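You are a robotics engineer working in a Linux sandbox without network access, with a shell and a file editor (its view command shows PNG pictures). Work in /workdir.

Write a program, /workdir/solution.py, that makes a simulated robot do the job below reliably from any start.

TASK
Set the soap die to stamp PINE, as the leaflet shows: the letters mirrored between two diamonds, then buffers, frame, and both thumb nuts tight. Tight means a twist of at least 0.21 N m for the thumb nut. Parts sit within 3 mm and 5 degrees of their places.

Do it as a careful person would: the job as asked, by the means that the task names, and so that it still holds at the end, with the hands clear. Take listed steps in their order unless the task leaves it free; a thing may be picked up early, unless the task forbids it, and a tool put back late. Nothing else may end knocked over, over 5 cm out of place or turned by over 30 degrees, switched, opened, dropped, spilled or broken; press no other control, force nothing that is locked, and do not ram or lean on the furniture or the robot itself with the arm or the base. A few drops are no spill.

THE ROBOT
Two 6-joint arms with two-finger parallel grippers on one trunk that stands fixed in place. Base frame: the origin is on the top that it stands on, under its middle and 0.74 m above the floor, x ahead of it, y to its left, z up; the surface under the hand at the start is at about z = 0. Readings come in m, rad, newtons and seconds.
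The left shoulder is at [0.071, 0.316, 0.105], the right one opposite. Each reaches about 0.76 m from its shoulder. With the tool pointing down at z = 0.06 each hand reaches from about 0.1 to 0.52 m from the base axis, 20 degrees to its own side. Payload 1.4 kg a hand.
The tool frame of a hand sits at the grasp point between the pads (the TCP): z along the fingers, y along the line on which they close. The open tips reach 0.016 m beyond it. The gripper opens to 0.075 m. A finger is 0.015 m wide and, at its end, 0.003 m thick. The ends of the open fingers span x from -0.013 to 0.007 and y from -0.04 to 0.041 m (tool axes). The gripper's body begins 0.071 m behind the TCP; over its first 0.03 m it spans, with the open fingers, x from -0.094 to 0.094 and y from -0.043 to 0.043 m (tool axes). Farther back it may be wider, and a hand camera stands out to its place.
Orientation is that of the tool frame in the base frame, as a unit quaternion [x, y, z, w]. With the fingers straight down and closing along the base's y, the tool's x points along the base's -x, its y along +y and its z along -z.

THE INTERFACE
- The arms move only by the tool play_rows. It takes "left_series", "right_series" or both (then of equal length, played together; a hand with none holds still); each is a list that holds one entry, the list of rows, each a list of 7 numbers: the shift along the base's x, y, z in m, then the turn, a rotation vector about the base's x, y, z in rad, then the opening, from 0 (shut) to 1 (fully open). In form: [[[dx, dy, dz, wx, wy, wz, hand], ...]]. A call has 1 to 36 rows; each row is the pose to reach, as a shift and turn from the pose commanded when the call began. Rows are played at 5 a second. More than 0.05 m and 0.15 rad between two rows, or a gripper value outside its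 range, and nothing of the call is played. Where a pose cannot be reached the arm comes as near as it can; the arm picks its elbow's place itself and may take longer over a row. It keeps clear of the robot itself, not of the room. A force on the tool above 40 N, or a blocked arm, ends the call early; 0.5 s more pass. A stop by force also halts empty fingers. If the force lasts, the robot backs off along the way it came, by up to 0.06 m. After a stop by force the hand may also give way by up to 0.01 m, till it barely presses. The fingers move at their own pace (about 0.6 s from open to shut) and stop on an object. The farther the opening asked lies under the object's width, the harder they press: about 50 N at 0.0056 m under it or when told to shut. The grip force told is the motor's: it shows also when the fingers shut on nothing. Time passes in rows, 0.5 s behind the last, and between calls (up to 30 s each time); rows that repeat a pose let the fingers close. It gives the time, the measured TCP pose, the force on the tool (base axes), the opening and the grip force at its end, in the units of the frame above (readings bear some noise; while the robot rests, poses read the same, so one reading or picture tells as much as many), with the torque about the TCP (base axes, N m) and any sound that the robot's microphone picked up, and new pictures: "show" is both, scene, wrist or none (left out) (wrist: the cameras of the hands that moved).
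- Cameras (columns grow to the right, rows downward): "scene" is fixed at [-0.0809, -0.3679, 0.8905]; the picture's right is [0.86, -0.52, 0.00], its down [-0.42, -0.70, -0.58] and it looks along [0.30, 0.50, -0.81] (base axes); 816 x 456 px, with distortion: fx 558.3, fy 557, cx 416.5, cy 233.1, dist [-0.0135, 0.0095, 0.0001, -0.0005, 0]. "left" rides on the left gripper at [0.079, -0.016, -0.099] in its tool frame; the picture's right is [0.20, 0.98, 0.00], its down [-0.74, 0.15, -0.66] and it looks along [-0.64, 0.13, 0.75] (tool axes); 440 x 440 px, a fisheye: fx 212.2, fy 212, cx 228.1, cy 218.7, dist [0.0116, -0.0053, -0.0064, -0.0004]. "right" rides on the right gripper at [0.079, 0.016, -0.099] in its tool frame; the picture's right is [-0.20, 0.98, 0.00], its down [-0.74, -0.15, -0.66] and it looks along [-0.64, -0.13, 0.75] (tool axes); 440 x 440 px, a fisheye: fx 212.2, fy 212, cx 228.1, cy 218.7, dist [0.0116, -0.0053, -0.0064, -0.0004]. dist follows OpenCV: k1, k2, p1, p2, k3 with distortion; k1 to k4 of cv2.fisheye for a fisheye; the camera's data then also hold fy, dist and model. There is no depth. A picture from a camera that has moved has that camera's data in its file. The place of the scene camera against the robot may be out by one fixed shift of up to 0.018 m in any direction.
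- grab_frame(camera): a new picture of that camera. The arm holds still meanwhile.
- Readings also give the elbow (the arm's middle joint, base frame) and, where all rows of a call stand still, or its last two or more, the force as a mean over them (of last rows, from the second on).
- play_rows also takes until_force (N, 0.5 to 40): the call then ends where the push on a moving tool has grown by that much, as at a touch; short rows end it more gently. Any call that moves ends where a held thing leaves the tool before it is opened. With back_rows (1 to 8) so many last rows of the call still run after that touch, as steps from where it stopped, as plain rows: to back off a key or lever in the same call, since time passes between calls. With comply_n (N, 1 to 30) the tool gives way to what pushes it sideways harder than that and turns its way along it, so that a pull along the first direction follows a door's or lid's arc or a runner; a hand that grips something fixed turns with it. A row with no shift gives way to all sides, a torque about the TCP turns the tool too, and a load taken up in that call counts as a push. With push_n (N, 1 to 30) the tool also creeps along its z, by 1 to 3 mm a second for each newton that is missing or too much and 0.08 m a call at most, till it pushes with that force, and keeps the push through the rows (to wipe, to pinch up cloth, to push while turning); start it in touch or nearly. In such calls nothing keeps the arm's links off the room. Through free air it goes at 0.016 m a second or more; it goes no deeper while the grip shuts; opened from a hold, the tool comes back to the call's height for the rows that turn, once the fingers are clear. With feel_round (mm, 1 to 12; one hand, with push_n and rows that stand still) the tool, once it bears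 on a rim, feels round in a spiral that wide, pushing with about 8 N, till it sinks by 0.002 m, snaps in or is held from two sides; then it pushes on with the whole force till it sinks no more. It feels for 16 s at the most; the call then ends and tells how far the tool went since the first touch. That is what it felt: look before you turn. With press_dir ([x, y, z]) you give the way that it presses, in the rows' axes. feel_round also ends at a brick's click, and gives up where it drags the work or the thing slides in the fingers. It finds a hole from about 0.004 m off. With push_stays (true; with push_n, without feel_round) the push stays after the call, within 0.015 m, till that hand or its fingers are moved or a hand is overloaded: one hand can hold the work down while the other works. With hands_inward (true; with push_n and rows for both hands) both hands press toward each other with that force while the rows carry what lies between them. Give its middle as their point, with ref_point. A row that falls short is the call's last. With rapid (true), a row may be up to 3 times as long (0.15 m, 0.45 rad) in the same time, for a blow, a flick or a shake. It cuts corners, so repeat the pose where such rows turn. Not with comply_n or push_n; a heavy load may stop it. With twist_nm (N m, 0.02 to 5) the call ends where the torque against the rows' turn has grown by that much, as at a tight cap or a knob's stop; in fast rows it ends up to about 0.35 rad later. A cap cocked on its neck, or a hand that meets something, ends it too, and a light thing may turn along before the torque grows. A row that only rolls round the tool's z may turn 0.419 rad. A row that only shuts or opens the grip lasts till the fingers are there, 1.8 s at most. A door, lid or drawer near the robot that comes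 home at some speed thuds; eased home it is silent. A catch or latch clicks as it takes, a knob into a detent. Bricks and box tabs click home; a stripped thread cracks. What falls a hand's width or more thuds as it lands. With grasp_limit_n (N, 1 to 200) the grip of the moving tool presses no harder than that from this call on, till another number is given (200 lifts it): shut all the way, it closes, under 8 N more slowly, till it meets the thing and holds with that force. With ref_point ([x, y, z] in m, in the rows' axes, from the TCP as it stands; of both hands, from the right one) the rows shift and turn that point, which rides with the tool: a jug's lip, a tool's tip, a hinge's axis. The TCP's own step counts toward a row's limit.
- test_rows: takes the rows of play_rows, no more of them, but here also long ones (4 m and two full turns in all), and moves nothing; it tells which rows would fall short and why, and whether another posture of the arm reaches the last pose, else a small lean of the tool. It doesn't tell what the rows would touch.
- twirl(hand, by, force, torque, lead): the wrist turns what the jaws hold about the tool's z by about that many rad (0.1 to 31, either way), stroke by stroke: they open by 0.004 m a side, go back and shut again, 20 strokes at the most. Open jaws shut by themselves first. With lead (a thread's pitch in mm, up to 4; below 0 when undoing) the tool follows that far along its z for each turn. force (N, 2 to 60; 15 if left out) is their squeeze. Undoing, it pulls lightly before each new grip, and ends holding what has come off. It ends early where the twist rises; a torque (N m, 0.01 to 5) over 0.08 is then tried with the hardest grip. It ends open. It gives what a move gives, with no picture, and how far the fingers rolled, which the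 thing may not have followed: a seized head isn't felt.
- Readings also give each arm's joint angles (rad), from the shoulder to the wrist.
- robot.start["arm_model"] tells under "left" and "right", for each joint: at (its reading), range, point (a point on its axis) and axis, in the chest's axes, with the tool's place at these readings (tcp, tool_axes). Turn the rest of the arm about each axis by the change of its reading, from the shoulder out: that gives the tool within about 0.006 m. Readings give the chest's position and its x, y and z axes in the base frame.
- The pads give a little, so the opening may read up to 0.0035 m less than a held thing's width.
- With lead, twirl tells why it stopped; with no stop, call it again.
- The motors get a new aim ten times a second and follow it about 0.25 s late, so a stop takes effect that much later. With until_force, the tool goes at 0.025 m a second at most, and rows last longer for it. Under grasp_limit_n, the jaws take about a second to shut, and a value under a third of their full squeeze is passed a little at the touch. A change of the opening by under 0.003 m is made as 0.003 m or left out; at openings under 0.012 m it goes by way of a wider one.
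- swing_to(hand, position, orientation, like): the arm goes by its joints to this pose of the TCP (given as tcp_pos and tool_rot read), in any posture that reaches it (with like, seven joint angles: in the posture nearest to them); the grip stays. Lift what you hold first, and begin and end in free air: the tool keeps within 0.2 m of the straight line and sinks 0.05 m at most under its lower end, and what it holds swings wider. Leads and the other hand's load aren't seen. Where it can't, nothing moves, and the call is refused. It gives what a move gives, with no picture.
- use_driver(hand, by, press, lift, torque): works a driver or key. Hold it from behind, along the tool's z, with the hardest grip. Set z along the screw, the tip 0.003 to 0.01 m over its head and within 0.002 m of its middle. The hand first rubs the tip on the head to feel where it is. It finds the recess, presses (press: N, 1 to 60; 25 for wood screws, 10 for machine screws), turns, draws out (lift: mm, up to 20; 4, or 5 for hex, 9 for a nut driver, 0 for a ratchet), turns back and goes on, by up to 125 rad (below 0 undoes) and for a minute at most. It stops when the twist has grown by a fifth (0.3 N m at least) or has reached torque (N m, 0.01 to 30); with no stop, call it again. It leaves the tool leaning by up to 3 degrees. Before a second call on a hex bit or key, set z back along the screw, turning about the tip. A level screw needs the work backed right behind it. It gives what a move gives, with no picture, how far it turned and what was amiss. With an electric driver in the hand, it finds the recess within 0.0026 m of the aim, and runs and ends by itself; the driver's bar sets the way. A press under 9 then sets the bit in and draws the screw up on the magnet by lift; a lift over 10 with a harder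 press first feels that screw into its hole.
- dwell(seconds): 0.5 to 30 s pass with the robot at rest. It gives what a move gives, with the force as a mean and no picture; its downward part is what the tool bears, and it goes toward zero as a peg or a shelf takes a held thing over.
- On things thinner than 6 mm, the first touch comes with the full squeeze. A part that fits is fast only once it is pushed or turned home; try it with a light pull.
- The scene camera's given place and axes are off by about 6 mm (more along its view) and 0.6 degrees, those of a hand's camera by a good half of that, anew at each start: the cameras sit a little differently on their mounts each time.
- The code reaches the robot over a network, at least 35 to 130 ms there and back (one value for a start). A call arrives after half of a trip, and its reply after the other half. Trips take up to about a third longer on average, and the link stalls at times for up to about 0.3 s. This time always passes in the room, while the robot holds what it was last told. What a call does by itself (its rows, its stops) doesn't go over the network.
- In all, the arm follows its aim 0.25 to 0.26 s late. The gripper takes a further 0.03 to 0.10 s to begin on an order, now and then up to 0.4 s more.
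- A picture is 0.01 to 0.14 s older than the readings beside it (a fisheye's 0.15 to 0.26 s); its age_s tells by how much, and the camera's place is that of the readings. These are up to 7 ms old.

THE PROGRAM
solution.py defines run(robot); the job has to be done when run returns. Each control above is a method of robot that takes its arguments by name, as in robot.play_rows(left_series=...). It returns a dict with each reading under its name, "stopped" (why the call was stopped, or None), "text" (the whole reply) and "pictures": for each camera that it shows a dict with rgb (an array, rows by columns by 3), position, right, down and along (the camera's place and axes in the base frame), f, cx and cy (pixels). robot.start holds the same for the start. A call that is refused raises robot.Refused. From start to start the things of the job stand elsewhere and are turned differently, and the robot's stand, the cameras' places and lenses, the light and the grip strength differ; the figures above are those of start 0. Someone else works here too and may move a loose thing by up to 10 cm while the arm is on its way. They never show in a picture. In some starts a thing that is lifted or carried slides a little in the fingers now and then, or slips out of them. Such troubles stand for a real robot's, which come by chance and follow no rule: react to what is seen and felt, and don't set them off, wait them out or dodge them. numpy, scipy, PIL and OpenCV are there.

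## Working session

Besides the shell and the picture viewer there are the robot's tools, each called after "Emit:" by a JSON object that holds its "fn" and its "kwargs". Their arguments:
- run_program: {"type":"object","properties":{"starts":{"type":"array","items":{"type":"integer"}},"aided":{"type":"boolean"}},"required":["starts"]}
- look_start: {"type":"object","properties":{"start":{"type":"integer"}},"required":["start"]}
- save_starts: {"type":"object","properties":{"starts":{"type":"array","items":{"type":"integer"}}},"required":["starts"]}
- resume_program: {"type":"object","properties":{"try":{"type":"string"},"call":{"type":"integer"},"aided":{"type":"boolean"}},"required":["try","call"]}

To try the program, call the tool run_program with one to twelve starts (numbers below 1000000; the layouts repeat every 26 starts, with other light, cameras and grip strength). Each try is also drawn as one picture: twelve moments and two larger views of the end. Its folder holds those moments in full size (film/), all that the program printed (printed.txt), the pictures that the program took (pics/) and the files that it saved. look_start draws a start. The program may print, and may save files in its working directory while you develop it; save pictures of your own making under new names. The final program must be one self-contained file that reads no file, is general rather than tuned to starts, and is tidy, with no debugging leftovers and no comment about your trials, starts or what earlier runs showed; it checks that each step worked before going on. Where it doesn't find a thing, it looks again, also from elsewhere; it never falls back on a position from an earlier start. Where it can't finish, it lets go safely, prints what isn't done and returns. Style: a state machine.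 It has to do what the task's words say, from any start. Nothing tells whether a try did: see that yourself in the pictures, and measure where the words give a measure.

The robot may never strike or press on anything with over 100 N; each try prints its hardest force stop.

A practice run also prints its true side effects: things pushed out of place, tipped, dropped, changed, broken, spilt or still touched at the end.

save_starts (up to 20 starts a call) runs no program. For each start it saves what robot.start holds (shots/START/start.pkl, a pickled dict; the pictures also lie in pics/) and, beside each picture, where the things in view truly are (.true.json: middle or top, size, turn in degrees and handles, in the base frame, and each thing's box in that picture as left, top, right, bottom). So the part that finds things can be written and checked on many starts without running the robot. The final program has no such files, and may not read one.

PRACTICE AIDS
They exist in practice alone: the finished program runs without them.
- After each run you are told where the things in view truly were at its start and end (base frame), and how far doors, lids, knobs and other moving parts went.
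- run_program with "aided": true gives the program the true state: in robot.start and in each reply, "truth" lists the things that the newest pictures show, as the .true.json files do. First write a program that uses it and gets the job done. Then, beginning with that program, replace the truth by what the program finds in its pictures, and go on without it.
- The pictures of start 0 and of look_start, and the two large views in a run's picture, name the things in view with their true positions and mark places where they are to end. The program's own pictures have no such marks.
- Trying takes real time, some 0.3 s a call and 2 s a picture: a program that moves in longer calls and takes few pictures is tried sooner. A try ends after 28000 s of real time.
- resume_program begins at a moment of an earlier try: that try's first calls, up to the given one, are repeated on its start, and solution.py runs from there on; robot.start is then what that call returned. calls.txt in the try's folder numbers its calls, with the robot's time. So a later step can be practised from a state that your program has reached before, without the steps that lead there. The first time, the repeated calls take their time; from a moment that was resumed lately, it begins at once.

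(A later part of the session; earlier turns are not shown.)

Emit:
{"fn": "run_program", "kwargs": {"starts": [52,55,57,65,66,74,76,77], "aided": true}}

```text
start 52: the program ran to its end; ended at 1104 s after 675 calls; force stops 0; side effects: none; picture: runs/031_start52/film.png
truly, at the start (base frame, m): letter n type block middle [0.224, 0.458, 0.019], turned -64.0 degrees; diamond type block middle [0.246, 0.406, 0.019], turned -69.0 degrees; letter p type block middle [0.268, 0.355, 0.019], turned 111.0 degrees; letter e type block middle [0.303, 0.431, 0.019], turned -71.0 degrees; letter i type block middle [0.325, 0.379, 0.019], turned -66.0 degrees; diamond type block middle [0.382, 0.404, 0.019], turned -63.0 degrees; die frame middle [0.366, -0.193, 0.017], turned -81.0 degrees; rubber buffer middle [0.256, -0.008, 0.011], turned 4.0 degrees; rubber buffer middle [0.227, -0.092, 0.014], turned -123.0 degrees; thumb nut middle [0.196, -0.139, 0.016], turned -123.0 degrees; thumb nut middle [0.166, -0.186, 0.016], turned -123.0 degrees; letter l type block middle [0.281, 0.482, 0.019], turned -65.0 degrees; frame rest middle [0.366, -0.193, 0.007], turned -81.0 degrees; letter t type block middle [0.338, 0.507, 0.019], turned 114.0 degrees; type tray middle [0.303, 0.431, 0.006], turned -67.0 degrees; letter h type block middle [0.36, 0.455, 0.019], turned -70.0 degrees
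truly, at the end (base frame, m): letter n type block middle [0.224, 0.458, 0.019], turned -64.0 degrees; diamond type block middle [0.246, 0.406, 0.019], turned -69.0 degrees; letter p type block middle [0.268, 0.355, 0.019], turned 111.0 degrees; letter e type block middle [0.303, 0.431, 0.019], turned -71.0 degrees; letter i type block middle [0.325, 0.379, 0.019], turned -66.0 degrees; diamond type block middle [0.382, 0.404, 0.019], turned -63.0 degrees; die frame middle [0.32, 0.151, 0.035], turned -90.0 degrees; thumb nut middle [0.32, 0.25, 0.052], turned 113.0 degrees; thumb nut middle [0.32, 0.05, 0.052], turned 15.0 degrees; letter l type block middle [0.281, 0.482, 0.019], turned -65.0 degrees; type tray middle [0.303, 0.431, 0.006], turned -67.0 degrees; letter h type block middle [0.36, 0.455, 0.019], turned -70.0 degrees; letter t type block middle [0.338, 0.507, 0.019], turned 114.0 degrees; frame rest middle [0.364, -0.193, 0.007], turned -81.0 degrees; peg board middle [0.203, -0.132, 0.008], turned -123.0 degrees; herb soap bar middle [0.65, -0.37, 0.018], turned -82.0 degrees
frame: the part has slipped out
frame: stopped in row 5 (left hand): the held thing left the tool; the commanded pose is now the measured one
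left thumb nut: the part has slipped out
left thumb nut: the part has slipped out
right thumb nut: stopped in row 5 (right hand): the held thing left the tool; the commanded pose is now the measured one
right thumb nut: the part has slipped out
right thumb nut: the part has slipped out
right thumb nut: the part has slipped out
right thumb nut: the fingers do not get round the part
right thumb nut: the fingers do not get round the part
Not done: tightening the left thumb nut, tightening the right thumb nut.

start 55: the program ran to its end; ended at 922 s after 614 calls; force stops 0; side effects: none; picture: runs/031_start55/film.png
truly, at the start (base frame, m): letter n type block middle [0.28, 0.147, 0.019], turned -91.0 degrees; diamond type block middle [0.275, 0.091, 0.019], turned -96.0 degrees; letter p type block middle [0.271, 0.036, 0.019], turned 84.0 degrees; letter e type block middle [0.337, 0.087, 0.019], turned -98.0 degrees; letter i type block middle [0.333, 0.031, 0.019], turned -93.0 degrees; diamond type block middle [0.395, 0.026, 0.019], turned -90.0 degrees; die frame middle [0.375, -0.605, 0.017], turned -74.0 degrees; rubber buffer middle [0.231, -0.451, 0.014], turned -87.0 degrees; rubber buffer middle [0.234, -0.507, 0.014], turned -87.0 degrees; thumb nut middle [0.237, -0.563, 0.016], turned -87.0 degrees; thumb nut middle [0.24, -0.619, 0.016], turned -87.0 degrees; peg board middle [0.236, -0.535, 0.008], turned -87.0 degrees; letter t type block middle [0.403, 0.138, 0.019], turned 87.0 degrees; letter l type block middle [0.341, 0.143, 0.019], turned -92.0 degrees; letter h type block middle [0.399, 0.082, 0.019], turned -97.0 degrees; type tray middle [0.337, 0.087, 0.006], turned -94.0 degrees
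truly, at the end (base frame, m): letter n type block middle [0.28, 0.147, 0.019], turned -91.0 degrees; diamond type block middle [0.275, 0.091, 0.019], turned -96.0 degrees; letter p type block middle [0.271, 0.036, 0.019], turned 84.0 degrees; letter e type block middle [0.337, 0.087, 0.019], turned -98.0 degrees; letter i type block middle [0.333, 0.031, 0.019], turned -93.0 degrees; diamond type block middle [0.395, 0.026, 0.019], turned -90.0 degrees; die frame middle [0.32, -0.25, 0.035], turned -90.0 degrees; rubber buffer middle [0.32, -0.15, 0.026], turned -13.0 degrees; thumb nut middle [0.32, -0.15, 0.052], turned -107.0 degrees; thumb nut middle [0.32, -0.35, 0.052], turned 139.0 degrees; peg board middle [0.236, -0.535, 0.008], turned -87.0 degrees; frame rest middle [0.375, -0.605, 0.007], turned -75.0 degrees; letter l type block middle [0.341, 0.143, 0.019], turned -92.0 degrees; letter t type block middle [0.403, 0.138, 0.019], turned 87.0 degrees; type tray middle [0.337, 0.087, 0.006], turned -94.0 degrees; soap die leaflet middle [0.604, -0.361, 0.133], turned -80.0 degrees
frame: the part has slipped out
left thumb nut: the part has slipped out
left thumb nut: the part has slipped out
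right thumb nut: the part has slipped out
right thumb nut: the part has slipped out
right thumb nut: the part has slipped out
Not done: tightening the left thumb nut, tightening the right thumb nut.

start 57: the program ran to its end; ended at 2738 s after 1623 calls; force stops 0; side effects: none; picture: runs/031_start57/film.png
truly, at the start (base frame, m): letter n type block middle [0.196, 0.653, 0.019], turned -122.0 degrees; diamond type block middle [0.164, 0.607, 0.019], turned -127.0 degrees; letter p type block middle [0.132, 0.561, 0.019], turned 53.0 degrees; letter e type block middle [0.215, 0.571, 0.019], turned -129.0 degrees; letter i type block middle [0.183, 0.525, 0.019], turned -124.0 degrees; diamond type block middle [0.234, 0.49, 0.019], turned -121.0 degrees; die frame middle [0.447, -0.058, 0.017], turned -86.0 degrees; rubber buffer middle [0.228, 0.002, 0.014], turned -74.0 degrees; rubber buffer middle [0.243, -0.052, 0.014], turned -74.0 degrees; thumb nut middle [0.259, -0.106, 0.016], turned -74.0 degrees; thumb nut middle [0.266, -0.182, 0.016], turned 110.0 degrees; frame rest middle [0.447, -0.058, 0.007], turned -86.0 degrees; herb soap bar middle [0.65, -0.27, 0.018], turned -82.0 degrees; soap die leaflet middle [0.621, 0.112, 0.133], turned -93.0 degrees; peg board middle [0.251, -0.079, 0.008], turned -74.0 degrees; letter h type block middle [0.266, 0.536, 0.019], turned -128.0 degrees
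truly, at the end (base frame, m): 
frame: the part has slipped out
left thumb nut: the part has slipped out
left thumb nut: the part has slipped out
right thumb nut: the part is not where it was
right thumb nut: the part has slipped out
right thumb nut: the part is not to be seen
right thumb nut: the part is not to be seen
right thumb nut: the part is not to be seen
right thumb nut: the part is not to be seen
Not done: right thumb nut, tightening the left thumb nut, tightening the right thumb nut.

start 65: the program ran to its end; ended at 981 s after 606 calls; force stops 0; side effects: none; picture: runs/031_start65/film.png
truly, at the start (base frame, m): letter n type block middle [0.157, 0.58, 0.019], turned -86.0 degrees; diamond type block middle [0.159, 0.524, 0.019], turned -91.0 degrees; letter p type block middle [0.16, 0.468, 0.019], turned 89.0 degrees; letter e type block middle [0.221, 0.525, 0.019], turned -93.0 degrees; letter i type block middle [0.222, 0.469, 0.019], turned -88.0 degrees; diamond type block middle [0.284, 0.471, 0.019], turned -85.0 degrees; die frame middle [0.501, 0.013, 0.017], turned -58.0 degrees; rubber buffer middle [0.231, 0.103, 0.014], turned -89.0 degrees; rubber buffer middle [0.232, 0.047, 0.014], turned -89.0 degrees; thumb nut middle [0.232, -0.009, 0.016], turned -89.0 degrees; thumb nut middle [0.215, -0.069, 0.016], turned -17.0 degrees; soap die leaflet middle [0.585, 0.372, 0.133], turned -96.0 degrees; letter h type block middle [0.283, 0.527, 0.019], turned -92.0 degrees; herb soap bar middle [0.65, -0.27, 0.018], turned -82.0 degrees; type tray middle [0.221, 0.525, 0.006], turned -89.0 degrees; frame rest middle [0.501, 0.013, 0.007], turned -58.0 degrees
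truly, at the end (base frame, m): letter n type block middle [0.157, 0.58, 0.019], turned -86.0 degrees; diamond type block middle [0.158, 0.524, 0.019], turned -91.0 degrees; letter p type block middle [0.159, 0.468, 0.019], turned 89.0 degrees; letter e type block middle [0.22, 0.525, 0.019], turned -93.0 degrees; die frame middle [0.319, 0.25, 0.035], turned -90.0 degrees; thumb nut middle [0.32, 0.35, 0.052], turned 43.0 degrees; thumb nut middle [0.32, 0.15, 0.052], turned -111.0 degrees; letter h type block middle [0.282, 0.527, 0.019], turned -92.0 degrees; type tray middle [0.22, 0.525, 0.006], turned -89.0 degrees; letter l type block middle [0.219, 0.581, 0.019], turned -87.0 degrees; letter t type block middle [0.281, 0.583, 0.019], turned 92.0 degrees; soap die leaflet middle [0.585, 0.372, 0.133], turned -96.0 degrees; peg board middle [0.232, 0.019, 0.008], turned -89.0 degrees; herb soap bar middle [0.65, -0.27, 0.018], turned -82.0 degrees
frame: the part is not where it was
frame: the fingers do not get round the part
frame: the part has slipped out
left thumb nut: the fingers do not get round the part
left thumb nut: the part has slipped out
left thumb nut: the part has slipped out
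right thumb nut: the part has slipped out
right thumb nut: the part has slipped out
right thumb nut: the part has slipped out
Not done: tightening the left thumb nut, tightening the right thumb nut.

start 66: the program ran to its end; ended at 948 s after 625 calls; force stops 0; side effects: none; picture: runs/031_start66/film.png
truly, at the start (base frame, m): letter n type block middle [0.119, 0.074, 0.019], turned -25.0 degrees; diamond type block middle [0.168, 0.047, 0.019], turned -30.0 degrees; letter p type block middle [0.218, 0.021, 0.019], turned 150.0 degrees; letter e type block middle [0.198, 0.102, 0.019], turned -32.0 degrees; letter i type block middle [0.247, 0.076, 0.019], turned -27.0 degrees; diamond type block middle [0.276, 0.13, 0.019], turned -24.0 degrees; die frame middle [0.636, -0.33, 0.017], turned -51.0 degrees; rubber buffer middle [0.37, -0.349, 0.014], turned 46.0 degrees; rubber buffer middle [0.421, -0.354, 0.014], turned -58.0 degrees; thumb nut middle [0.491, -0.382, 0.016], turned -12.0 degrees; thumb nut middle [0.546, -0.393, 0.016], turned -12.0 degrees; peg board middle [0.463, -0.376, 0.008], turned -12.0 degrees; letter h type block middle [0.227, 0.157, 0.019], turned -31.0 degrees; letter t type block middle [0.177, 0.183, 0.019], turned 153.0 degrees; frame rest middle [0.636, -0.33, 0.007], turned -51.0 degrees; tall cup middle [0.226, 0.509, 0.048], turned -45.0 degrees
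truly, at the end (base frame, m): letter p type block middle [0.223, 0.026, 0.019], turned 142.0 degrees; letter e type block middle [0.198, 0.102, 0.019], turned -32.0 degrees; letter i type block middle [0.247, 0.076, 0.019], turned -27.0 degrees; diamond type block middle [0.276, 0.13, 0.019], turned -24.0 degrees; die frame middle [0.368, -0.127, 0.035], turned -45.0 degrees; thumb nut middle [0.438, -0.198, 0.052], turned 104.0 degrees; thumb nut middle [0.297, -0.057, 0.052], turned -149.0 degrees; tall cup middle [0.226, 0.509, 0.048], turned -45.0 degrees; peg board middle [0.461, -0.379, 0.008], turned -11.0 degrees; letter t type block middle [0.177, 0.183, 0.019], turned 153.0 degrees; letter h type block middle [0.227, 0.157, 0.019], turned -31.0 degrees; letter l type block middle [0.148, 0.128, 0.019], turned -26.0 degrees; type tray middle [0.198, 0.102, 0.006], turned -28.0 degrees; frame rest middle [0.636, -0.331, 0.007], turned -51.0 degrees
frame: the part has slipped out
left thumb nut: the part has slipped out
left thumb nut: the part has slipped out
right thumb nut: the part has slipped out
right thumb nut: the part has slipped out
right thumb nut: the part has slipped out
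right thumb nut: the fingers do not get round the part
right thumb nut: right hand out of reach, approached as far as the arm can
right thumb nut: right hand out of reach, approached as far as the arm can
Not done: tightening the left thumb nut, tightening the right thumb nut.

start 74: the program ran to its end; ended at 2534 s after 1801 calls; force stops 0; side effects: none; picture: runs/031_start74/film.png
truly, at the start (base frame, m): letter n type block middle [0.142, -0.004, 0.019], turned -54.0 degrees; diamond type block middle [0.173, -0.052, 0.019], turned -59.0 degrees; letter p type block middle [0.203, -0.099, 0.019], turned 121.0 degrees; letter e type block middle [0.225, -0.018, 0.019], turned -61.0 degrees; letter i type block middle [0.255, -0.065, 0.019], turned -56.0 degrees; diamond type block middle [0.307, -0.031, 0.019], turned -53.0 degrees; die frame middle [0.432, -0.567, 0.017], turned -101.0 degrees; rubber buffer middle [0.173, -0.478, 0.014], turned -66.0 degrees; rubber buffer middle [0.196, -0.529, 0.014], turned -66.0 degrees; thumb nut middle [0.218, -0.58, 0.016], turned -66.0 degrees; thumb nut middle [0.235, -0.644, 0.016], turned -49.0 degrees; soap die leaflet middle [0.607, -0.259, 0.133], turned -89.0 degrees; tall cup middle [0.67, 0.3, 0.048], turned -90.0 degrees; letter t type block middle [0.247, 0.063, 0.019], turned 124.0 degrees; frame rest middle [0.432, -0.567, 0.007], turned -101.0 degrees; letter h type block middle [0.277, 0.016, 0.019], turned -60.0 degrees
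truly, at the end (base frame, m): letter n type block middle [0.142, -0.004, 0.019], turned -54.0 degrees; diamond type block middle [0.173, -0.052, 0.019], turned -59.0 degrees; letter p type block middle [0.203, -0.099, 0.019], turned 121.0 degrees; letter e type block middle [0.225, -0.018, 0.019], turned -61.0 degrees; letter i type block middle [0.255, -0.065, 0.019], turned -56.0 degrees; diamond type block middle [0.307, -0.031, 0.019], turned -53.0 degrees; die frame middle [0.32, -0.249, 0.035], turned -90.0 degrees; thumb nut middle [0.32, -0.215, 0.027], turned 21.0 degrees; thumb nut middle [0.32, -0.15, 0.052], turned -137.0 degrees; peg board middle [0.207, -0.554, 0.008], turned -66.0 degrees; frame rest middle [0.433, -0.567, 0.007], turned -101.0 degrees; letter t type block middle [0.247, 0.063, 0.019], turned 124.0 degrees; soap die leaflet middle [0.607, -0.259, 0.133], turned -89.0 degrees; letter l type block middle [0.195, 0.029, 0.019], turned -55.0 degrees; letter h type block middle [0.277, 0.016, 0.019], turned -60.0 degrees; type tray middle [0.225, -0.018, 0.006], turned -57.0 degrees
frame: the part has slipped out
left thumb nut: the part has slipped out
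left thumb nut: the part is not to be seen
left thumb nut: the part has slipped out
left thumb nut: the fingers do not get round the part
left thumb nut: the fingers do not get round the part
right thumb nut: the part is not to be seen
right thumb nut: the part is not to be seen
right thumb nut: the part is not to be seen
right thumb nut: the part is not to be seen
Not done: right thumb nut, tightening the left thumb nut, tightening the right thumb nut.

start 76: the program ran to its end; ended at 4252 s after 2596 calls; force stops 0; side effects: none; picture: runs/031_start76/film.png
truly, at the start (base frame, m): letter n type block middle [0.19, 0.476, 0.019], turned -67.0 degrees; diamond type block middle [0.209, 0.423, 0.019], turned -72.0 degrees; letter p type block middle [0.228, 0.371, 0.019], turned 108.0 degrees; letter e type block middle [0.267, 0.445, 0.019], turned -74.0 degrees; letter i type block middle [0.287, 0.392, 0.019], turned -69.0 degrees; diamond type block middle [0.345, 0.413, 0.019], turned -66.0 degrees; die frame middle [0.372, -0.195, 0.017], turned -101.0 degrees; rubber buffer middle [0.26, -0.063, 0.014], turned -90.0 degrees; rubber buffer middle [0.26, -0.119, 0.014], turned -90.0 degrees; thumb nut middle [0.245, -0.211, 0.016], turned 71.0 degrees; thumb nut middle [0.182, -0.157, 0.008], turned 77.0 degrees; frame rest middle [0.372, -0.195, 0.007], turned -101.0 degrees; letter l type block middle [0.248, 0.497, 0.019], turned -68.0 degrees; letter t type block middle [0.306, 0.519, 0.019], turned 111.0 degrees; type tray middle [0.267, 0.445, 0.006], turned -70.0 degrees; letter h type block middle [0.326, 0.466, 0.019], turned -73.0 degrees
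truly, at the end (base frame, m): letter n type block middle [0.19, 0.475, 0.019], turned -67.0 degrees; diamond type block middle [0.21, 0.424, 0.019], turned -72.0 degrees; letter p type block middle [0.241, 0.375, 0.019], turned 106.0 degrees; letter e type block middle [0.268, 0.444, 0.019], turned -74.0 degrees; letter i type block middle [0.291, 0.39, 0.019], turned -70.0 degrees; diamond type block middle [0.345, 0.413, 0.019], turned -66.0 degrees; die frame middle [0.269, 0.164, 0.023], turned -121.0 degrees; thumb nut middle [0.32, 0.25, 0.052], turned 64.0 degrees; type tray middle [0.268, 0.444, 0.006], turned -70.0 degrees; letter l type block middle [0.249, 0.497, 0.019], turned -68.0 degrees; letter h type block middle [0.326, 0.466, 0.019], turned -73.0 degrees; letter t type block middle [0.307, 0.518, 0.019], turned 111.0 degrees; frame rest middle [0.372, -0.192, 0.007], turned -102.0 degrees; peg board middle [0.258, -0.143, 0.008], turned -89.0 degrees; herb soap bar middle [0.65, -0.37, 0.018], turned -82.0 degrees
frame: the part has slipped out
left thumb nut: stopped in row 16 (left hand): the held thing left the tool; the commanded pose is now the measured one
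left thumb nut: the part has slipped out
left thumb nut: stopped in row 10 (left hand): the held thing left the tool; the commanded pose is now the measured one
left thumb nut: the fingers do not get round the part
left thumb nut: the fingers do not get round the part
left thumb nut: the fingers do not get round the part
right thumb nut: the part has slipped out
right thumb nut: stopped in row 7 (left hand): the held thing left the tool; the commanded pose is now the measured one
right thumb nut: the part has slipped out
right thumb nut: the part is not to be seen
right thumb nut: the part is not to be seen
right thumb nut: stopped in row 9 (right hand): the held thing left the tool; the commanded pose is now the measured one
right thumb nut: the part is not to be seen
right thumb nut: the part is not to be seen
Not done: right thumb nut, tightening the left thumb nut, tightening the right thumb nut.

start 77: the program ran to its end; ended at 2899 s after 2104 calls; force stops 0; side effects: die nut0 on the floor; picture: runs/031_start77/film.png
truly, at the start (base frame, m): letter n type block middle [0.207, 0.103, 0.019], turned -121.0 degrees; diamond type block middle [0.176, 0.057, 0.019], turned -126.0 degrees; letter p type block middle [0.145, 0.01, 0.019], turned 54.0 degrees; letter e type block middle [0.228, 0.022, 0.019], turned -128.0 degrees; letter i type block middle [0.197, -0.024, 0.019], turned -123.0 degrees; diamond type block middle [0.248, -0.059, 0.019], turned -120.0 degrees; die frame middle [0.435, -0.559, 0.017], turned -89.0 degrees; rubber buffer middle [0.221, -0.432, 0.014], turned -121.0 degrees; rubber buffer middle [0.192, -0.48, 0.014], turned -121.0 degrees; thumb nut middle [0.163, -0.528, 0.016], turned -121.0 degrees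; thumb nut middle [0.134, -0.576, 0.016], turned -121.0 degrees; soap die leaflet middle [0.571, -0.165, 0.133], turned -92.0 degrees; tall cup middle [0.67, 0.3, 0.048], turned -90.0 degrees; letter l type block middle [0.259, 0.069, 0.019], turned -122.0 degrees; frame rest middle [0.435, -0.559, 0.007], turned -89.0 degrees; letter t type block middle [0.31, 0.035, 0.019], turned 57.0 degrees
truly, at the end (base frame, m): letter n type block middle [0.207, 0.103, 0.019], turned -121.0 degrees; letter e type block middle [0.228, 0.022, 0.019], turned -128.0 degrees; diamond type block middle [0.244, -0.05, 0.019], turned -112.0 degrees; die frame middle [0.32, -0.251, 0.035], turned -90.0 degrees; rubber buffer middle [0.32, -0.15, 0.026], turned -55.0 degrees; thumb nut middle [0.32, -0.15, 0.052], turned 142.0 degrees; peg board middle [0.177, -0.504, 0.008], turned -121.0 degrees; frame rest middle [0.435, -0.559, 0.007], turned -89.0 degrees; letter l type block middle [0.259, 0.069, 0.019], turned -122.0 degrees; letter t type block middle [0.31, 0.035, 0.019], turned 57.0 degrees; type tray middle [0.228, 0.022, 0.006], turned -124.0 degrees; soap die leaflet middle [0.578, -0.165, 0.133], turned -91.0 degrees; letter h type block middle [0.279, -0.012, 0.019], turned -127.0 degrees; tall cup middle [0.67, 0.3, 0.048], turned -90.0 degrees
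frame: the part has slipped out
left thumb nut: the part has slipped out
left thumb nut: the fingers do not get round the part
left thumb nut: stopped in row 7 (right hand): the held thing left the tool; the commanded pose is now the measured one
left thumb nut: right hand out of reach, approached as far as the arm can
left thumb nut: stopped in row 9 (right hand): the held thing left the tool; the commanded pose is now the measured one
left thumb nut: stopped in row 6 (right hand): the arm was blocked; the commanded pose is now the measured one
left thumb nut: the part has slipped out
left thumb nut: there is no way to take the part
right thumb nut: there is no way to take the part
right thumb nut: stopped in row 5 (right hand): the held thing left the tool; the commanded pose is now the measured one
right thumb nut: the part has slipped out
right thumb nut: stopped in row 9 (right hand): the held thing left the tool; the commanded pose is now the measured one
right thumb nut: the part is not where it was
right thumb nut: the part is not where it was
right thumb nut: the fingers do not get round the part
right thumb nut: the part has slipped out
right thumb nut: the part is not to be seen
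right thumb nut: the part is not to be seen
right thumb nut: the part is not to be seen
right thumb nut: the part is not to be seen
Not done: right thumb nut, tightening the left thumb nut, tightening the right thumb nut.
```

```bash
cd /workdir; for s in 52 76 77; do echo == $s; grep -E "DROP|!!|plan thumb|lay_down|nut grasp|thu grasp|thum grasp" runs/031_start$s/log.txt | grep -v "frame" | sed -E 's/; the commanded pose.*//; s/thumb nut/nut/g; s/ +/ /g' | cut -c1-150 | head -n 44; done
```

```text
== 52
242 406s left thum plan nut w30 left final cost 0.1 lean -0 x 0 [197,-139,16]->[320,250,45] tilt 0->0 j6 52 2
253 425s left thum grasp held -0.1 0.0 0.1 0.0 0.1 0.0 0.71/92 open 0.0289 F 50.4
DROP left nut [307,244,75]
 !! left nut: the part has slipped out
269 443s left thum plan nut w30 left final cost 1.7 lean -0 x 0 [305,242,49]->[320,250,45] tilt 26->0 j6 -45 2
277 457s left thum grasp held 0.8 0.0 -0.3 0.0 -0.9 0.0 0.74/91 open 0.0283 F 50.3
DROP left nut [338,248,75]
 !! left nut: the part has slipped out
293 474s left thum plan nut w30 left final cost 0.0 lean -0 x 0 [339,248,46]->[320,250,45] tilt 1->0 j6 1 2
301 484s left thum grasp held 0.4 0.0 0.2 0.0 0.2 0.0 0.81/85 open 0.0283 F 49.3
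348 538s right thu plan nut w30 right final cost 0.4 lean -0 x 0 [167,-185,15]->[320,50,45] tilt 0->0 j6 20 -62
 !! right nut: stopped in row 5 (right hand): the held thing left the tool
358 553s right thu grasp FAILED 0.61/90 off 0.1 0.5 0.1 0.0 0.0 -0.5
371 566s right thu plan nut w30 right final cost 0.4 lean -0 x 0 [168,-187,15]->[320,50,45] tilt 0->0 j6 11 -62
379 578s right thu grasp held 0.1 0.0 -0.1 0.0 -0.5 0.0 0.58/90 open 0.0289 F 50.0
DROP right nut [314,41,75]
 !! right nut: the part has slipped out
396 606s right thu plan nut w30 left RELAY cost 11.5 lean 52 x 11 [271,18,16]->[180,100,16] tilt 91->25 j6 36 -9
407 624s right thu grasp held -1.9 0.0 1.9 0.0 -0.1 0.0 0.79/90 open 0.0283 F 50.1
414 636s right thu lay_down [([182, 96, 8], 10.0, 0)]
422 644s right thu plan nut w30 left final cost 0.0 lean -0 x 0 [182,95,8]->[320,50,45] tilt 0->0 j6 -6 5
431 657s right thu grasp held 1.7 0.0 0.7 0.0 0.5 0.0 0.74/92 open 0.0286 F 50.3
DROP right nut [333,48,75]
 !! right nut: the part has slipped out
453 685s right thu plan nut w30 left RELAY cost 23.8 lean -142 x -4 [454,44,10]->[180,100,19] tilt 179->100 j6 -83 -26
464 718s right thu grasp held 2.7 0.0 0.3 0.0 -1.1 0.0 0.75/89 open 0.0289 F 49.8
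471 732s right thu lay_down [([181, 100, 15], -163.0, 90)]
479 739s right thu plan nut w30 left RELAY cost 13.0 lean -60 x -12 [181,100,17]->[180,0,16] tilt 88->25 j6 -19 1
487 752s right thu grasp held -0.2 0.0 -0.6 0.0 -0.1 0.0 0.51/103 open 0.0287 F 49.7
494 764s right thu lay_down [([179, 7, 8], -153.0, 0)]
502 772s right thu plan nut w30 left final cost 0.0 lean -0 x 0 [179,6,8]->[320,50,45] tilt 0->0 j6 -1 5
510 784s right thu grasp held 0.0 0.0 0.6 0.0 0.2 0.0 0.74/92 open 0.0289 F 50.1
DROP right nut [329,43,75]
 !! right nut: the part has slipped out
527 807s right thu plan nut w30 right RELAY cost 23.5 lean -142 x -4 [378,-80,9]->[260,-180,19] tilt 179->100 j6 74 -37
 !! right nut: the fingers do not get round the part
556 891s right thu plan nut w30 left RELAY cost 24.0 lean -142 x -4 [377,-80,10]->[180,100,19] tilt 179->100 j6 -92 -26
 !! right nut: the fingers do not get round the part
580 955s right thu plan nut w30 left RELAY cost 24.7 lean -142 x -6 [378,-80,7]->[260,-180,19] tilt 179->100 j6 86 29
590 971s right thu grasp held 0.8 0.0 1.6 0.0 1.2 0.0 0.66/84 open 0.0279 F 49.8
597 988s right thu lay_down [([256, -181, 15], 60.0, 90)]
606 1000s right thu plan nut w30 right RELAY cost 13.2 lean -60 x -12 [258,-181,13]->[160,40,16] tilt 89->25 j6 34 -2
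614 1016s right thu grasp held 0.6 0.0 -0.7 0.0 -0.1 0.0 0.51/103 open 0.0282 F 50.4
621 1030s right thu lay_down [([156, 32, 8], -177.0, 0)]
== 76
195 332s left thum plan nut w30 left final cost 0.1 lean -0 x 0 [183,-156,7]->[321,249,45] tilt 0->0 j6 -57 -4
206 353s left thum grasp held -0.1 0.0 -1.8 0.0 -0.1 0.0 0.61/92 open 0.0287 F 57.5
 !! left nut: stopped in row 16 (left hand): the held thing left the tool
225 409s left thum plan nut w30 left RELAY cost 23.9 lean -142 x -6 [179,-9,7]->[220,120,19] tilt 180->100 j6 -40 -31
234 428s left thum grasp held 1.7 0.0 -0.0 0.0 -1.6 0.0 0.86/93 open 0.0281 F 57.0
241 442s left thum lay_down [([211, 116, 15], -165.0, 90)]
249 450s left thum plan nut w30 left RELAY cost 13.1 lean -60 x -12 [210,114,15]->[180,-120,16] tilt 88->25 j6 -10 0
257 464s left thum grasp held -0.6 0.0 0.6 0.0 0.4 0.0 0.46/103 open 0.0281 F 56.7
264 476s left thum lay_down [([178, -115, 8], 153.0, 0)]
274 496s left thum plan nut w30 left final cost 0.0 lean -0 x 0 [178,-115,8]->[321,249,45] tilt 0->0 j6 -3 -4
285 518s left thum grasp held 0.2 0.0 -1.4 0.0 0.2 0.0 0.62/92 open 0.0284 F 57.1
DROP left nut [312,275,76]
 !! left nut: the part has slipped out
301 537s left thum plan nut w30 left final cost 0.1 lean -0 x 0 [335,339,8]->[321,249,45] tilt 0->0 j6 -57 -4
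 !! left nut: stopped in row 10 (left hand): the held thing left the tool
310 553s left thum grasp FAILED 0.66/92 off 0.3 -0.2 -0.1 0.0 -0.0 -0.3
322 566s left thum plan nut w30 left RELAY cost 26.3 lean -142 x -6 [265,298,9]->[220,120,19] tilt 179->100 j6 106 -31
 !! left nut: the fingers do not get round the part
342 611s left thum plan nut w30 left RELAY cost 24.8 lean -142 x -6 [265,298,9]->[220,120,19] tilt 178->100 j6 59 -31
 !! left nut: the fingers do not get round the part
362 654s left thum plan nut w30 left RELAY cost 24.3 lean -142 x -6 [265,298,10]->[220,120,19] tilt 179->100 j6 43 -31
 !! left nut: the fingers do not get round the part
382 694s left thum plan nut w30 left RELAY cost 0.0 lean -180 x -0 [265,298,10]->[180,-80,11] tilt 179->179 j6 -11 0
391 722s left thum grasp held -0.3 0.0 0.4 0.0 0.3 0.0 0.74/103 open 0.0282 F 57.1
398 736s left thum lay_down [([180, -79, 8], 89.0, 180)]
409 750s left thum plan nut w30 right RELAY cost 29.9 lean -142 x -6 [181,-79,7]->[320,-300,19] tilt 180->100 j6 21 -2
417 792s left thum grasp held -0.7 0.0 -0.9 0.0 -1.5 0.0 0.68/91 open 0.0286 F 57.2
424 805s left thum lay_down [([321, -307, 15], 89.0, 90)]
432 813s left thum plan nut w30 right RELAY cost 19.4 lean -60 x -12 [320,-307,16]->[180,100,16] tilt 91->25 j6 0 -1
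441 829s left thum grasp held -1.3 0.0 0.4 0.0 -3.5 0.0 0.59/80 open 0.0287 F 56.6
448 844s left thum lay_down [([181, 94, 8], -138.0, 0)]
457 860s left thum plan nut w30 left final cost 0.0 lean -0 x 0 [181,93,8]->[321,249,45] tilt 0->0 j6 -6 -4
465 873s left thum grasp held -0.4 0.0 -1.0 0.0 -0.0 0.0 0.67/92 open 0.0284 F 56.5
509 928s right thu plan nut w30 right final cost 0.1 lean -0 x 0 [245,-212,15]->[320,49,45] tilt 0->0 j6 37 -7
517 941s right thu grasp held -0.5 0.0 -1.1 0.0 -0.2 0.0 0.72/90 open 0.0287 F 57.0
DROP right nut [313,45,75]
 !! right nut: the part has slipped out
536 981s right thu plan nut w30 left final cost 0.0 lean -0 x 0 [257,-14,7]->[320,49,45] tilt 0->0 j6 -1 -1
 !! right nut: stopped in row 7 (left hand): the held thing left the tool
545 996s right thu grasp FAILED 0.69/92 off 0.6 0.4 0.0 -0.1 -0.1 0.1
564 1023s right thu plan nut w30 right RELAY cost 23.4 lean -142 x -4 [204,-59,8]->[320,-300,19] tilt 179->100 j6 25 -2
572 1053s right thu grasp held 0.1 0.0 -0.3 0.0 2.1 0.0 0.66/89 open 0.0286 F 57.3
579 1068s right thu lay_down [([323, -308, 15], 90.0, 90)]
587 1076s right thu plan nut w30 right RELAY cost 13.5 lean -60 x -12 [322,-309,16]->[220,0,16] tilt 91->25 j6 -8 2
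== 77
169 270s left thum plan nut w30 right final cost 0.0 lean -0 x 0 [162,-528,16]->[321,-149,45] tilt 0->0 j6 2 1
177 281s left thum grasp held -0.3 0.0 -0.2 0.0 -0.2 0.0 0.71/90 open 0.0289 F 53.6
DROP left nut [348,-149,75]
 !! left nut: the part has slipped out
196 302s left thum plan nut w30 right RELAY cost 24.3 lean -142 x -4 [412,-147,9]->[180,-120,19] tilt 178->100 j6 -68 -47
 !! left nut: the fingers do not get round the part
216 340s left thum plan nut w30 right RELAY cost 24.3 lean -142 x -4 [412,-147,8]->[180,-120,19] tilt 179->100 j6 83 -47
224 364s left thum grasp held -1.4 0.0 0.3 0.0 -0.1 0.0 0.82/68 open 0.0285 F 54.1
231 380s left thum lay_down [([179, -122, 15], 0.0, 90)]
239 389s left thum plan nut w30 right RELAY cost 13.2 lean -60 x -12 [180,-119,15]->[320,-480,16] tilt 89->25 j6 -21 -1
 !! left nut: stopped in row 7 (right hand): the held thing left the tool
248 401s left thum grasp FAILED 0.51/80 off -0.3 0.0 -0.5 2.4 -0.0 0.3
260 413s left thum plan nut w30 right RELAY cost 0.0 lean -180 x -0 [177,-84,8]->[140,-140,11] tilt 179->179 j6 -0 -1
269 437s left thum grasp held 0.2 0.0 -0.3 0.0 -1.0 0.0 0.69/102 open 0.0281 F 53.9
276 448s left thum lay_down [([139, -143, 8], -77.0, 178)]
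284 455s left thum plan nut w30 right RELAY cost 41.3 lean -142 x -4 [141,-139,8]->[180,-120,19] tilt 179->100 j6 45 -47
292 477s left thum grasp held -0.4 0.0 -0.5 0.0 -0.3 0.0 0.71/91 open 0.0285 F 54.3
 !! left nut: right hand out of reach, approached as far as the arm can
304 497s left thum lay_down [([323, -446, 15], -123.0, 90)]
312 505s left thum plan nut w30 right RELAY cost 55.4 lean -90 x -14 [322,-445,17]->[180,-120,18] tilt 90->90 j6 5 -30
 !! left nut: stopped in row 9 (right hand): the held thing left the tool
321 526s left thum grasp FAILED 0.82/103 off 0.2 -0.7 -0.5 0.1 -0.3 -0.3
333 538s left thum plan nut w30 right RELAY cost 65.7 lean -142 x -6 [361,-461,8]->[180,-120,19] tilt 175->100 j6 -43 -48
 !! left nut: stopped in row 6 (right hand): the arm was blocked
340 554s left thum plan nut w30 right RELAY cost 66.0 lean -142 x -6 [361,-460,7]->[180,-120,19] tilt 179->100 j6 -57 -48
348 572s left thum grasp held -0.0 0.0 0.6 0.0 0.0 0.0 0.86/93 open 0.0281 F 53.9
355 585s left thum lay_down [([179, -123, 15], 1.0, 90)]
363 594s left thum plan nut w30 right RELAY cost 55.3 lean -60 x -12 [181,-120,16]->[320,-480,16] tilt 90->25 j6 -19 -1
371 606s left thum grasp held 0.4 0.0 0.3 0.0 -1.7 0.0 0.49/80 open 0.0285 F 54.0
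378 621s left thum lay_down [([314, -473, 8], -51.0, 0)]
386 628s left thum plan nut w30 right final cost 0.0 lean -0 x 0 [314,-472,8]->[321,-149,45] tilt 0->0 j6 -4 1
394 640s left thum grasp held -0.6 0.0 0.3 0.0 0.2 0.0 0.67/90 open 0.0289 F 54.3
DROP left nut [313,-131,76]
 !! left nut: the part has slipped out
 !! left nut: there is no way to take the part
423 683s left thum plan nut w30 right final cost 0.0 lean -0 x 0 [132,-576,15]->[321,-149,45] tilt 0->0 j6 5 1
431 694s left thum grasp held -0.8 0.0 0.0 0.0 0.0 0.0 0.64/90 open 0.0285 F 53.9
 !! right nut: there is no way to take the part
 !! right nut: stopped in row 5 (right hand): the held thing left the tool
586 889s right thu grasp FAILED 0.27/162 off -0.0 -1.5 5.0 -4.2 -16.4 5.3
607 917s right thu grasp held -0.7 0.0 0.6 0.0 -0.2 0.0 0.26/194 open 0.0148 F 53.8
614 931s right thu lay_down [([320, -480, 15], 149.0, 90)]
622 939s right thu plan nut w30 right RELAY cost 14.2 lean -68 x -12 [320,-480,16]->[320,-440,16] tilt 91->25 j6 -70 5
630 952s right thu grasp held 0.8 0.0 -0.1 0.0 1.1 0.0 0.61/103 open 0.0285 F 54.6
```

```bash
cd /workdir && f(){ grep -E "DROP|!!|plan |lay_down|examine|search|reach FAILED" runs/031_start$1/log.txt | sed -E 's/; the commanded pose.*//; s/thumb nut/nut/g; s/ +/ /g' | cut -c1-140 | awk -v a=$2 '$1+0>=a{p=1} p' | head -n $3; }; echo 57; f 57 330 16; echo 76; f 76 590 22; echo 77; f 77 640 24; grep -h -A1 "do not get round" runs/031_start*/log.txt | grep -c FAILED
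```

```text
57
347 557s right thu examine nut [266,-182,15] lean 0 0.73/184 [([266, -182, 16], 110.0, 0)]
349 557s right thu plan nut w30 right RELAY cost 3.0 lean -0 x 0 [266,-182,15]->[160,60,10] tilt 0->0 j6 -15 2
364 584s right thu lay_down [([266, -182, 16], 110.0, 0)]
367 589s right thu plan nut w30 left final cost 0.0 lean -0 x 0 [160,62,8]->[320,150,45] tilt 0->0 j6 -2 3
 !! right nut: the part is not where it was
371 597s right thu reach FAILED 0.00/92 off 0.0 0.0 0.0 0.0 0.0 0.0
381 611s right thu search ['[91,121,7]']
387 622s right thu examine nut [92,120,7] lean 0 0.85/180 [([307, 368, 75], 8.0, 1)]
391 622s right thu plan nut w30 left final cost 0.0 lean -0 x 0 [92,120,7]->[320,150,45] tilt 0->0 j6 23 3
DROP right nut [313,166,75]
 !! right nut: the part has slipped out
407 644s right thu search ['[337,383,13]', '[325,190,12]']
413 652s right thu examine nut NONE at [325,190,12]
419 661s right thu examine nut [320,351,52] lean 3 0.87/120 [([307, 368, 75], 8.0, 1)]
442 706s right thu search ['[325,387,14]']
448 715s right thu examine nut [320,350,52] lean 1 0.85/114 [([307, 368, 75], 8.0, 1)]
76
602 1104s right thu lay_down [([216, -4, 8], -137.0, 0)]
608 1112s right thu examine nut [217,-5,8] lean 0 0.78/184 [([216, -4, 8], -137.0, 0)]
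611 1119s right thu plan nut w30 left final cost 0.0 lean -0 x 0 [217,-5,8]->[320,49,45] tilt 0->0 j6 2 -1
DROP right nut [322,66,75]
 !! right nut: the part has slipped out
627 1143s right thu search ['[329,77,12]']
633 1151s right thu examine nut NONE at [329,77,12]
649 1179s right thu search ['[339,105,12]']
656 1193s right thu examine nut NONE at [339,105,12]
665 1207s right thu search ['[325,91,13]', '[239,406,13]']
671 1217s right thu examine nut NONE at [325,91,13]
677 1227s right thu examine nut NONE at [239,406,13]
680 1235s right thu search ['[342,274,13]']
686 1244s right thu examine nut [321,250,52] lean 1 0.88/123 [([320, 250, 52], 74.0, 0)]
705 1278s right thu search ['[332,129,15]']
712 1294s right thu examine nut NONE at [332,129,15]
754 1367s right thu search ['[347,118,16]']
761 1382s right thu examine nut NONE at [347,118,16]
813 1467s right thu search ['[349,262,13]']
819 1477s right thu examine nut [320,250,53] lean 1 0.87/132 [([320, 250, 52], 74.0, 0)]
855 1543s right thu search ['[329,113,13]']
862 1558s right thu examine nut NONE at [329,113,13]
77
643 973s right thu examine nut [314,-434,8] lean 0 0.74/182 [([314, -434, 8], 132.0, 0)]
645 973s right thu plan nut w30 right final cost 0.0 lean -0 x 0 [314,-434,8]->[320,-349,45] tilt 0->0 j6 -3 -6
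DROP right nut [325,-363,76]
 !! right nut: the part has slipped out
661 993s right thu search ['[313,-431,11]']
667 1002s right thu examine nut [314,-432,8] lean 179 0.72/206 [([325, -364, 75], 152.0, 1)]
671 1002s right thu plan nut w30 right RELAY cost 23.5 lean -142 x -4 [314,-432,8]->[140,-100,19] tilt 179->100 j6 49 -53
687 1050s right thu lay_down [([133, -104, 15], 15.0, 90)]
693 1059s right thu examine nut [134,-100,16] lean 90 0.55/198 [([133, -104, 15], 15.0, 90)]
695 1059s right thu plan nut w30 right RELAY cost 13.4 lean -60 x -12 [134,-100,16]->[320,-480,16] tilt 90->25 j6 -16 -1
713 1092s right thu lay_down [([311, -479, 8], -127.0, 0)]
719 1099s right thu examine nut [311,-479,8] lean 0 0.70/182 [([311, -479, 8], -127.0, 0)]
721 1099s right thu plan nut w30 right final cost 0.0 lean -0 x 0 [311,-479,8]->[320,-349,45] tilt 0->0 j6 3 -6
 !! right nut: stopped in row 9 (right hand): the held thing left the tool
735 1117s right thu search ['[269,-529,11]']
741 1126s right thu examine nut [270,-532,7] lean 179 0.86/206 [([271, -531, 8], 51.0, 180)]
743 1126s right thu plan nut w30 right RELAY cost 42.0 lean -142 x -6 [270,-532,7]->[140,-100,19] tilt 179->100 j6 -53 -54
758 1160s right thu lay_down [([141, -102, 15], -166.0, 90)]
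764 1168s right thu examine nut [143,-99,17] lean 90 0.60/198 [([141, -102, 15], -166.0, 90)]
766 1168s right thu plan nut w30 right RELAY cost 31.4 lean -60 x -12 [143,-99,17]->[320,-480,16] tilt 90->25 j6 -18 -1
 !! right nut: the part is not where it was
776 1183s right thu search ['[145,-98,11]', '[370,-140,14]', '[196,-6,11]']
782 1191s right thu examine nut [142,-98,16] lean 90 0.58/197 [([141, -102, 15], -166.0, 90)]
784 1191s right thu plan nut w30 right RELAY cost 31.3 lean -60 x -12 [142,-98,16]->[320,-480,16] tilt 90->25 j6 -26 -1
12
```

```bash
cd /workdir && f(){ grep -E "DROP|!!|plan |lay_down|examine|search|reach FAILED" runs/031_start$1/log.txt | sed -E 's/; the commanded pose.*//; s/thumb nut/nut/g; s/ +/ /g' | cut -c1-140 | awk -v a=$2 '$1+0>=a{p=1} p' | head -n $3; }; f 77 785 20; cat tmp/tr.py; grep -h -B1 -A1 "do not get round" runs/031_start{52,76}/log.txt | grep -E "FAILED" | cut -c1-100
```

```text
800 1214s right thu examine nut NONE at [196,-6,11]
806 1227s right thu examine nut [320,-148,52] lean 1 0.91/132 [([320, -150, 52], 142.0, 0)]
809 1231s right thu search ['[144,-98,11]']
815 1239s right thu examine nut [143,-98,16] lean 90 0.59/197 [([141, -102, 15], -166.0, 90)]
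817 1239s right thu plan nut w30 right RELAY cost 31.4 lean -60 x -12 [143,-98,16]->[320,-480,16] tilt 90->25 j6 -24 -1
 !! right nut: the fingers do not get round the part
825 1252s right thu reach FAILED 0.50/80 off -0.4 0.7 -0.4 1.3 0.3 0.5
829 1257s right thu search ['[145,-98,12]']
835 1266s right thu examine nut [143,-98,16] lean 90 0.57/197 [([141, -102, 15], -166.0, 90)]
840 1272s right thu plan nut w30 left RELAY cost 31.7 lean 60 x 12 [143,-98,16]->[180,-120,16] tilt 90->25 j6 5 69
857 1304s right thu lay_down [([188, -109, 8], -42.0, 0)]
864 1317s right thu examine nut [191,-106,7] lean 0 0.56/184 [([188, -109, 8], -42.0, 0)]
866 1317s right thu plan nut w30 right final cost 0.0 lean -0 x 0 [191,-106,7]->[320,-349,45] tilt 0->0 j6 5 -6
DROP right nut [320,-365,75]
 !! right nut: the part has slipped out
944 1414s right thu search ['[356,-102,13]']
950 1422s right thu examine nut [321,-148,52] lean 1 0.93/132 [([320, -150, 52], 142.0, 0)]
1005 1489s right thu search ['[337,-189,13]']
1012 1500s right thu examine nut [321,-148,53] lean 2 0.87/116 [([320, -150, 52], 142.0, 0)]
1015 1506s right thu search ['[343,-116,14]']
import sys
from rp import *
r=(upgraded if sys.argv[1]<"024" else Run)(sys.argv[1]); a,b=int(sys.argv[2]),int(sys.argv[3]); side=sys.argv[4]; key=sys.argv[5]
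arm=r.arms[side]; ref=None
for c in range(a,b+1):
    e=r.L[c-r.base]; rep=e[2]
    if side+'_joint angles' in rep: arm.read(rep)
    nxt=r.L[c+1-r.base][3] if c+1-r.base<len(r.L) else e[3]
    arm.command=nxt[side]
    T=arm.tool; ref=T if ref is None else ref
    ts=[t for t in rep.get('truth') or [] if key in t['name']]
    t=min(ts,key=lambda t:np.linalg.norm(np.array(t['centre'])-T[:3,3])) if ts else None
    print(c,e[3]['tag'][:7],e[0][:5],'tool',(T[:3,3]*1e3).round(1),'cmd-act',S(step_to(arm.chain(arm.q)[0],arm.chain(arm.command)[0]))[:16],'op',rep.get(side+'_opening'),'F',rep.get(side+'_ft_force'),(np.array(t['centre'])*1e3).round().astype(int) if t else '',t and t['tilt'],t and t['yaw'])
535 839s right thu reach FAILED 0.71/91 off -0.2 0.1 -0.0 -1.4 -0.1 -0.6
565 910s right thu reach FAILED 0.80/91 off 0.8 1.2 0.0 0.2 3.1 -0.3
330 594s left thum reach FAILED 0.71/96 off 0.2 0.5 0.6 2.8 -1.0 0.0
350 638s left thum reach FAILED 0.70/96 off -0.0 0.3 -0.3 2.3 -2.2 -0.1
370 679s left thum reach FAILED 0.74/91 off -0.4 0.4 -0.0 0.2 -0.7 -0.2
```

```bash
cd /workdir && ./py tmp/tr.py 031_start52 529 535 right nut | cut -c1-150; ./py tmp/tr.py 031_start76 324 330 left nut | cut -c1-150;  ./py tmp/tr.py 031_start76 345 350 left nut | cut -c1-150; grep -hE "reach " runs/031_start{52,76,77}/log.txt | grep -v FAILED | grep thu | cut -c1-70 | head -n 14
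```

```text
529 reach grab_ tool [ 242.2 -405.7  121.9] cmd-act 139.5 316.5 -34. op None F None [378 -80   8] 180 134.0
530 reach play_ tool [378.5 -83.7  39.8] cmd-act 1.8 0.1 0.1 0.4  op 0.0501 F [-1.0, -0.1, 0.2] [378 -80   8] 180 134.0
531 reach grab_ tool [378.5 -83.7  39.8] cmd-act 1.8 0.1 0.1 0.4  op None F None [378 -80   8] 180 134.0
532 reach play_ tool [380.  -81.9  27.8] cmd-act 0.1 -1.2 -7.8 -0 op 0.0501 F [1.3, -0.6, 3.2] [378 -80   8] 180 134.0
533 reach play_ tool [379.3 -81.7  28.1] cmd-act 0.1 -1.6 -10.1 - op 0.0501 F [-2.7, -0.4, 2.4] [378 -80   8] 180 134.0
534 reach play_ tool [379.1 -81.   27.6] cmd-act -0.3 -2.2 -11.4  op 0.0501 F [-2.4, -0.7, 4.0] [378 -80   8] 180 134.0
535 reach play_ tool [379.1 -81.3  27.6] cmd-act -0.8 -2.2 -13.0  op 0.0501 F [-1.6, -1.2, 4.0] [378 -80   8] 180 134.0
324 reach grab_ tool [269.3 446.5 132.4] cmd-act -10.8 -145.6 -48 op None F None  None None
325 reach play_ tool [259.2 303.4  41.4] cmd-act 0.7 1.2 1.1 0.3  op 0.05 F [0.8, -0.1, -1.1]  None None
326 reach grab_ tool [259.2 303.4  41.4] cmd-act 0.7 1.2 1.1 0.3  op None F None  None None
327 reach play_ tool [269.1 308.7  36.2] cmd-act -9.1 -4.1 -12.9  op 0.05 F [-0.7, -0.7, 7.8]  None None
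328 reach play_ tool [270.5 308.5  36.5] cmd-act -11.7 -4.6 -14.9 op 0.05 F [-3.1, 0.5, 7.9]  None None
329 reach play_ tool [271.3 310.   37.5] cmd-act -13.6 -6.6 -17.4 op 0.05 F [0.5, 0.5, 6.8]  None None
330 reach play_ tool [270.7 310.   35.8] cmd-act -14.3 -7.5 -17.4 op 0.05 F [-1.5, -1.0, 7.7]  None None
345 reach play_ tool [260.2 305.   41. ] cmd-act 1.0 0.3 0.8 -0.0 op 0.05 F [-1.8, -1.7, -0.4]  None None
346 reach grab_ tool [260.2 305.   41. ] cmd-act 1.0 0.3 0.8 -0.0 op None F None  None None
347 reach play_ tool [265.1 304.9  34.3] cmd-act -3.7 0.5 -11.9 0 op 0.05 F [-2.1, 0.8, 8.3]  None None
348 reach play_ tool [265.3 304.7  34.3] cmd-act -4.7 0.1 -13.2 1 op 0.05 F [-5.3, -0.9, 10.2]  None None
349 reach play_ tool [266.1 304.6  34.5] cmd-act -6.3 -0.6 -14.6  op 0.05 F [-3.0, 0.2, 12.5]  None None
350 reach play_ tool [266.4 304.4  34.5] cmd-act -7.4 -1.1 -15.8  op 0.05 F [-3.1, -0.9, 12.5]  None None
250 421s left thum reach -0.8 0.7 0.1 0.3 -0.0 -0.1 0.78/92 moved -0.5
274 453s left thum reach -0.2 -0.7 -0.1 0.4 -0.0 -0.3 0.75/91 moved -0
298 481s left thum reach 0.3 0.5 0.3 -0.0 -0.1 0.1 0.87/85 moved -0.0 
354 549s right thu reach 1.0 0.2 0.7 0.1 -0.4 -0.0 0.57/90 moved -0.2 
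376 574s right thu reach 0.2 -0.0 -0.4 -0.4 0.3 -0.0 0.56/90 moved -0.
404 620s right thu reach -1.1 0.7 0.0 0.1 0.1 0.0 0.82/92 moved -2.0 -
428 653s right thu reach 0.3 -1.1 0.5 -0.2 -0.3 -0.0 0.76/92 moved 0.1
461 714s right thu reach -2.0 1.9 -0.7 0.3 0.3 -0.1 0.82/92 moved -1.7
484 748s right thu reach -0.9 0.4 -1.0 0.2 0.1 0.1 0.57/103 moved 0.0 
507 780s right thu reach -0.2 -0.5 0.5 -0.0 -0.0 -0.1 0.75/92 moved -0
587 967s right thu reach 0.8 -0.4 0.9 -0.0 -0.1 -0.1 0.68/91 moved 0.7
611 1011s right thu reach -0.2 0.8 -1.0 -0.1 0.0 0.2 0.51/103 moved -2
635 1054s right thu reach -0.7 0.1 0.0 0.0 0.0 0.1 0.77/92 moved 0.4 0
203 348s left thum reach 0.0 0.6 -1.7 0.2 -0.0 0.0 0.82/90 moved -1.4 
```

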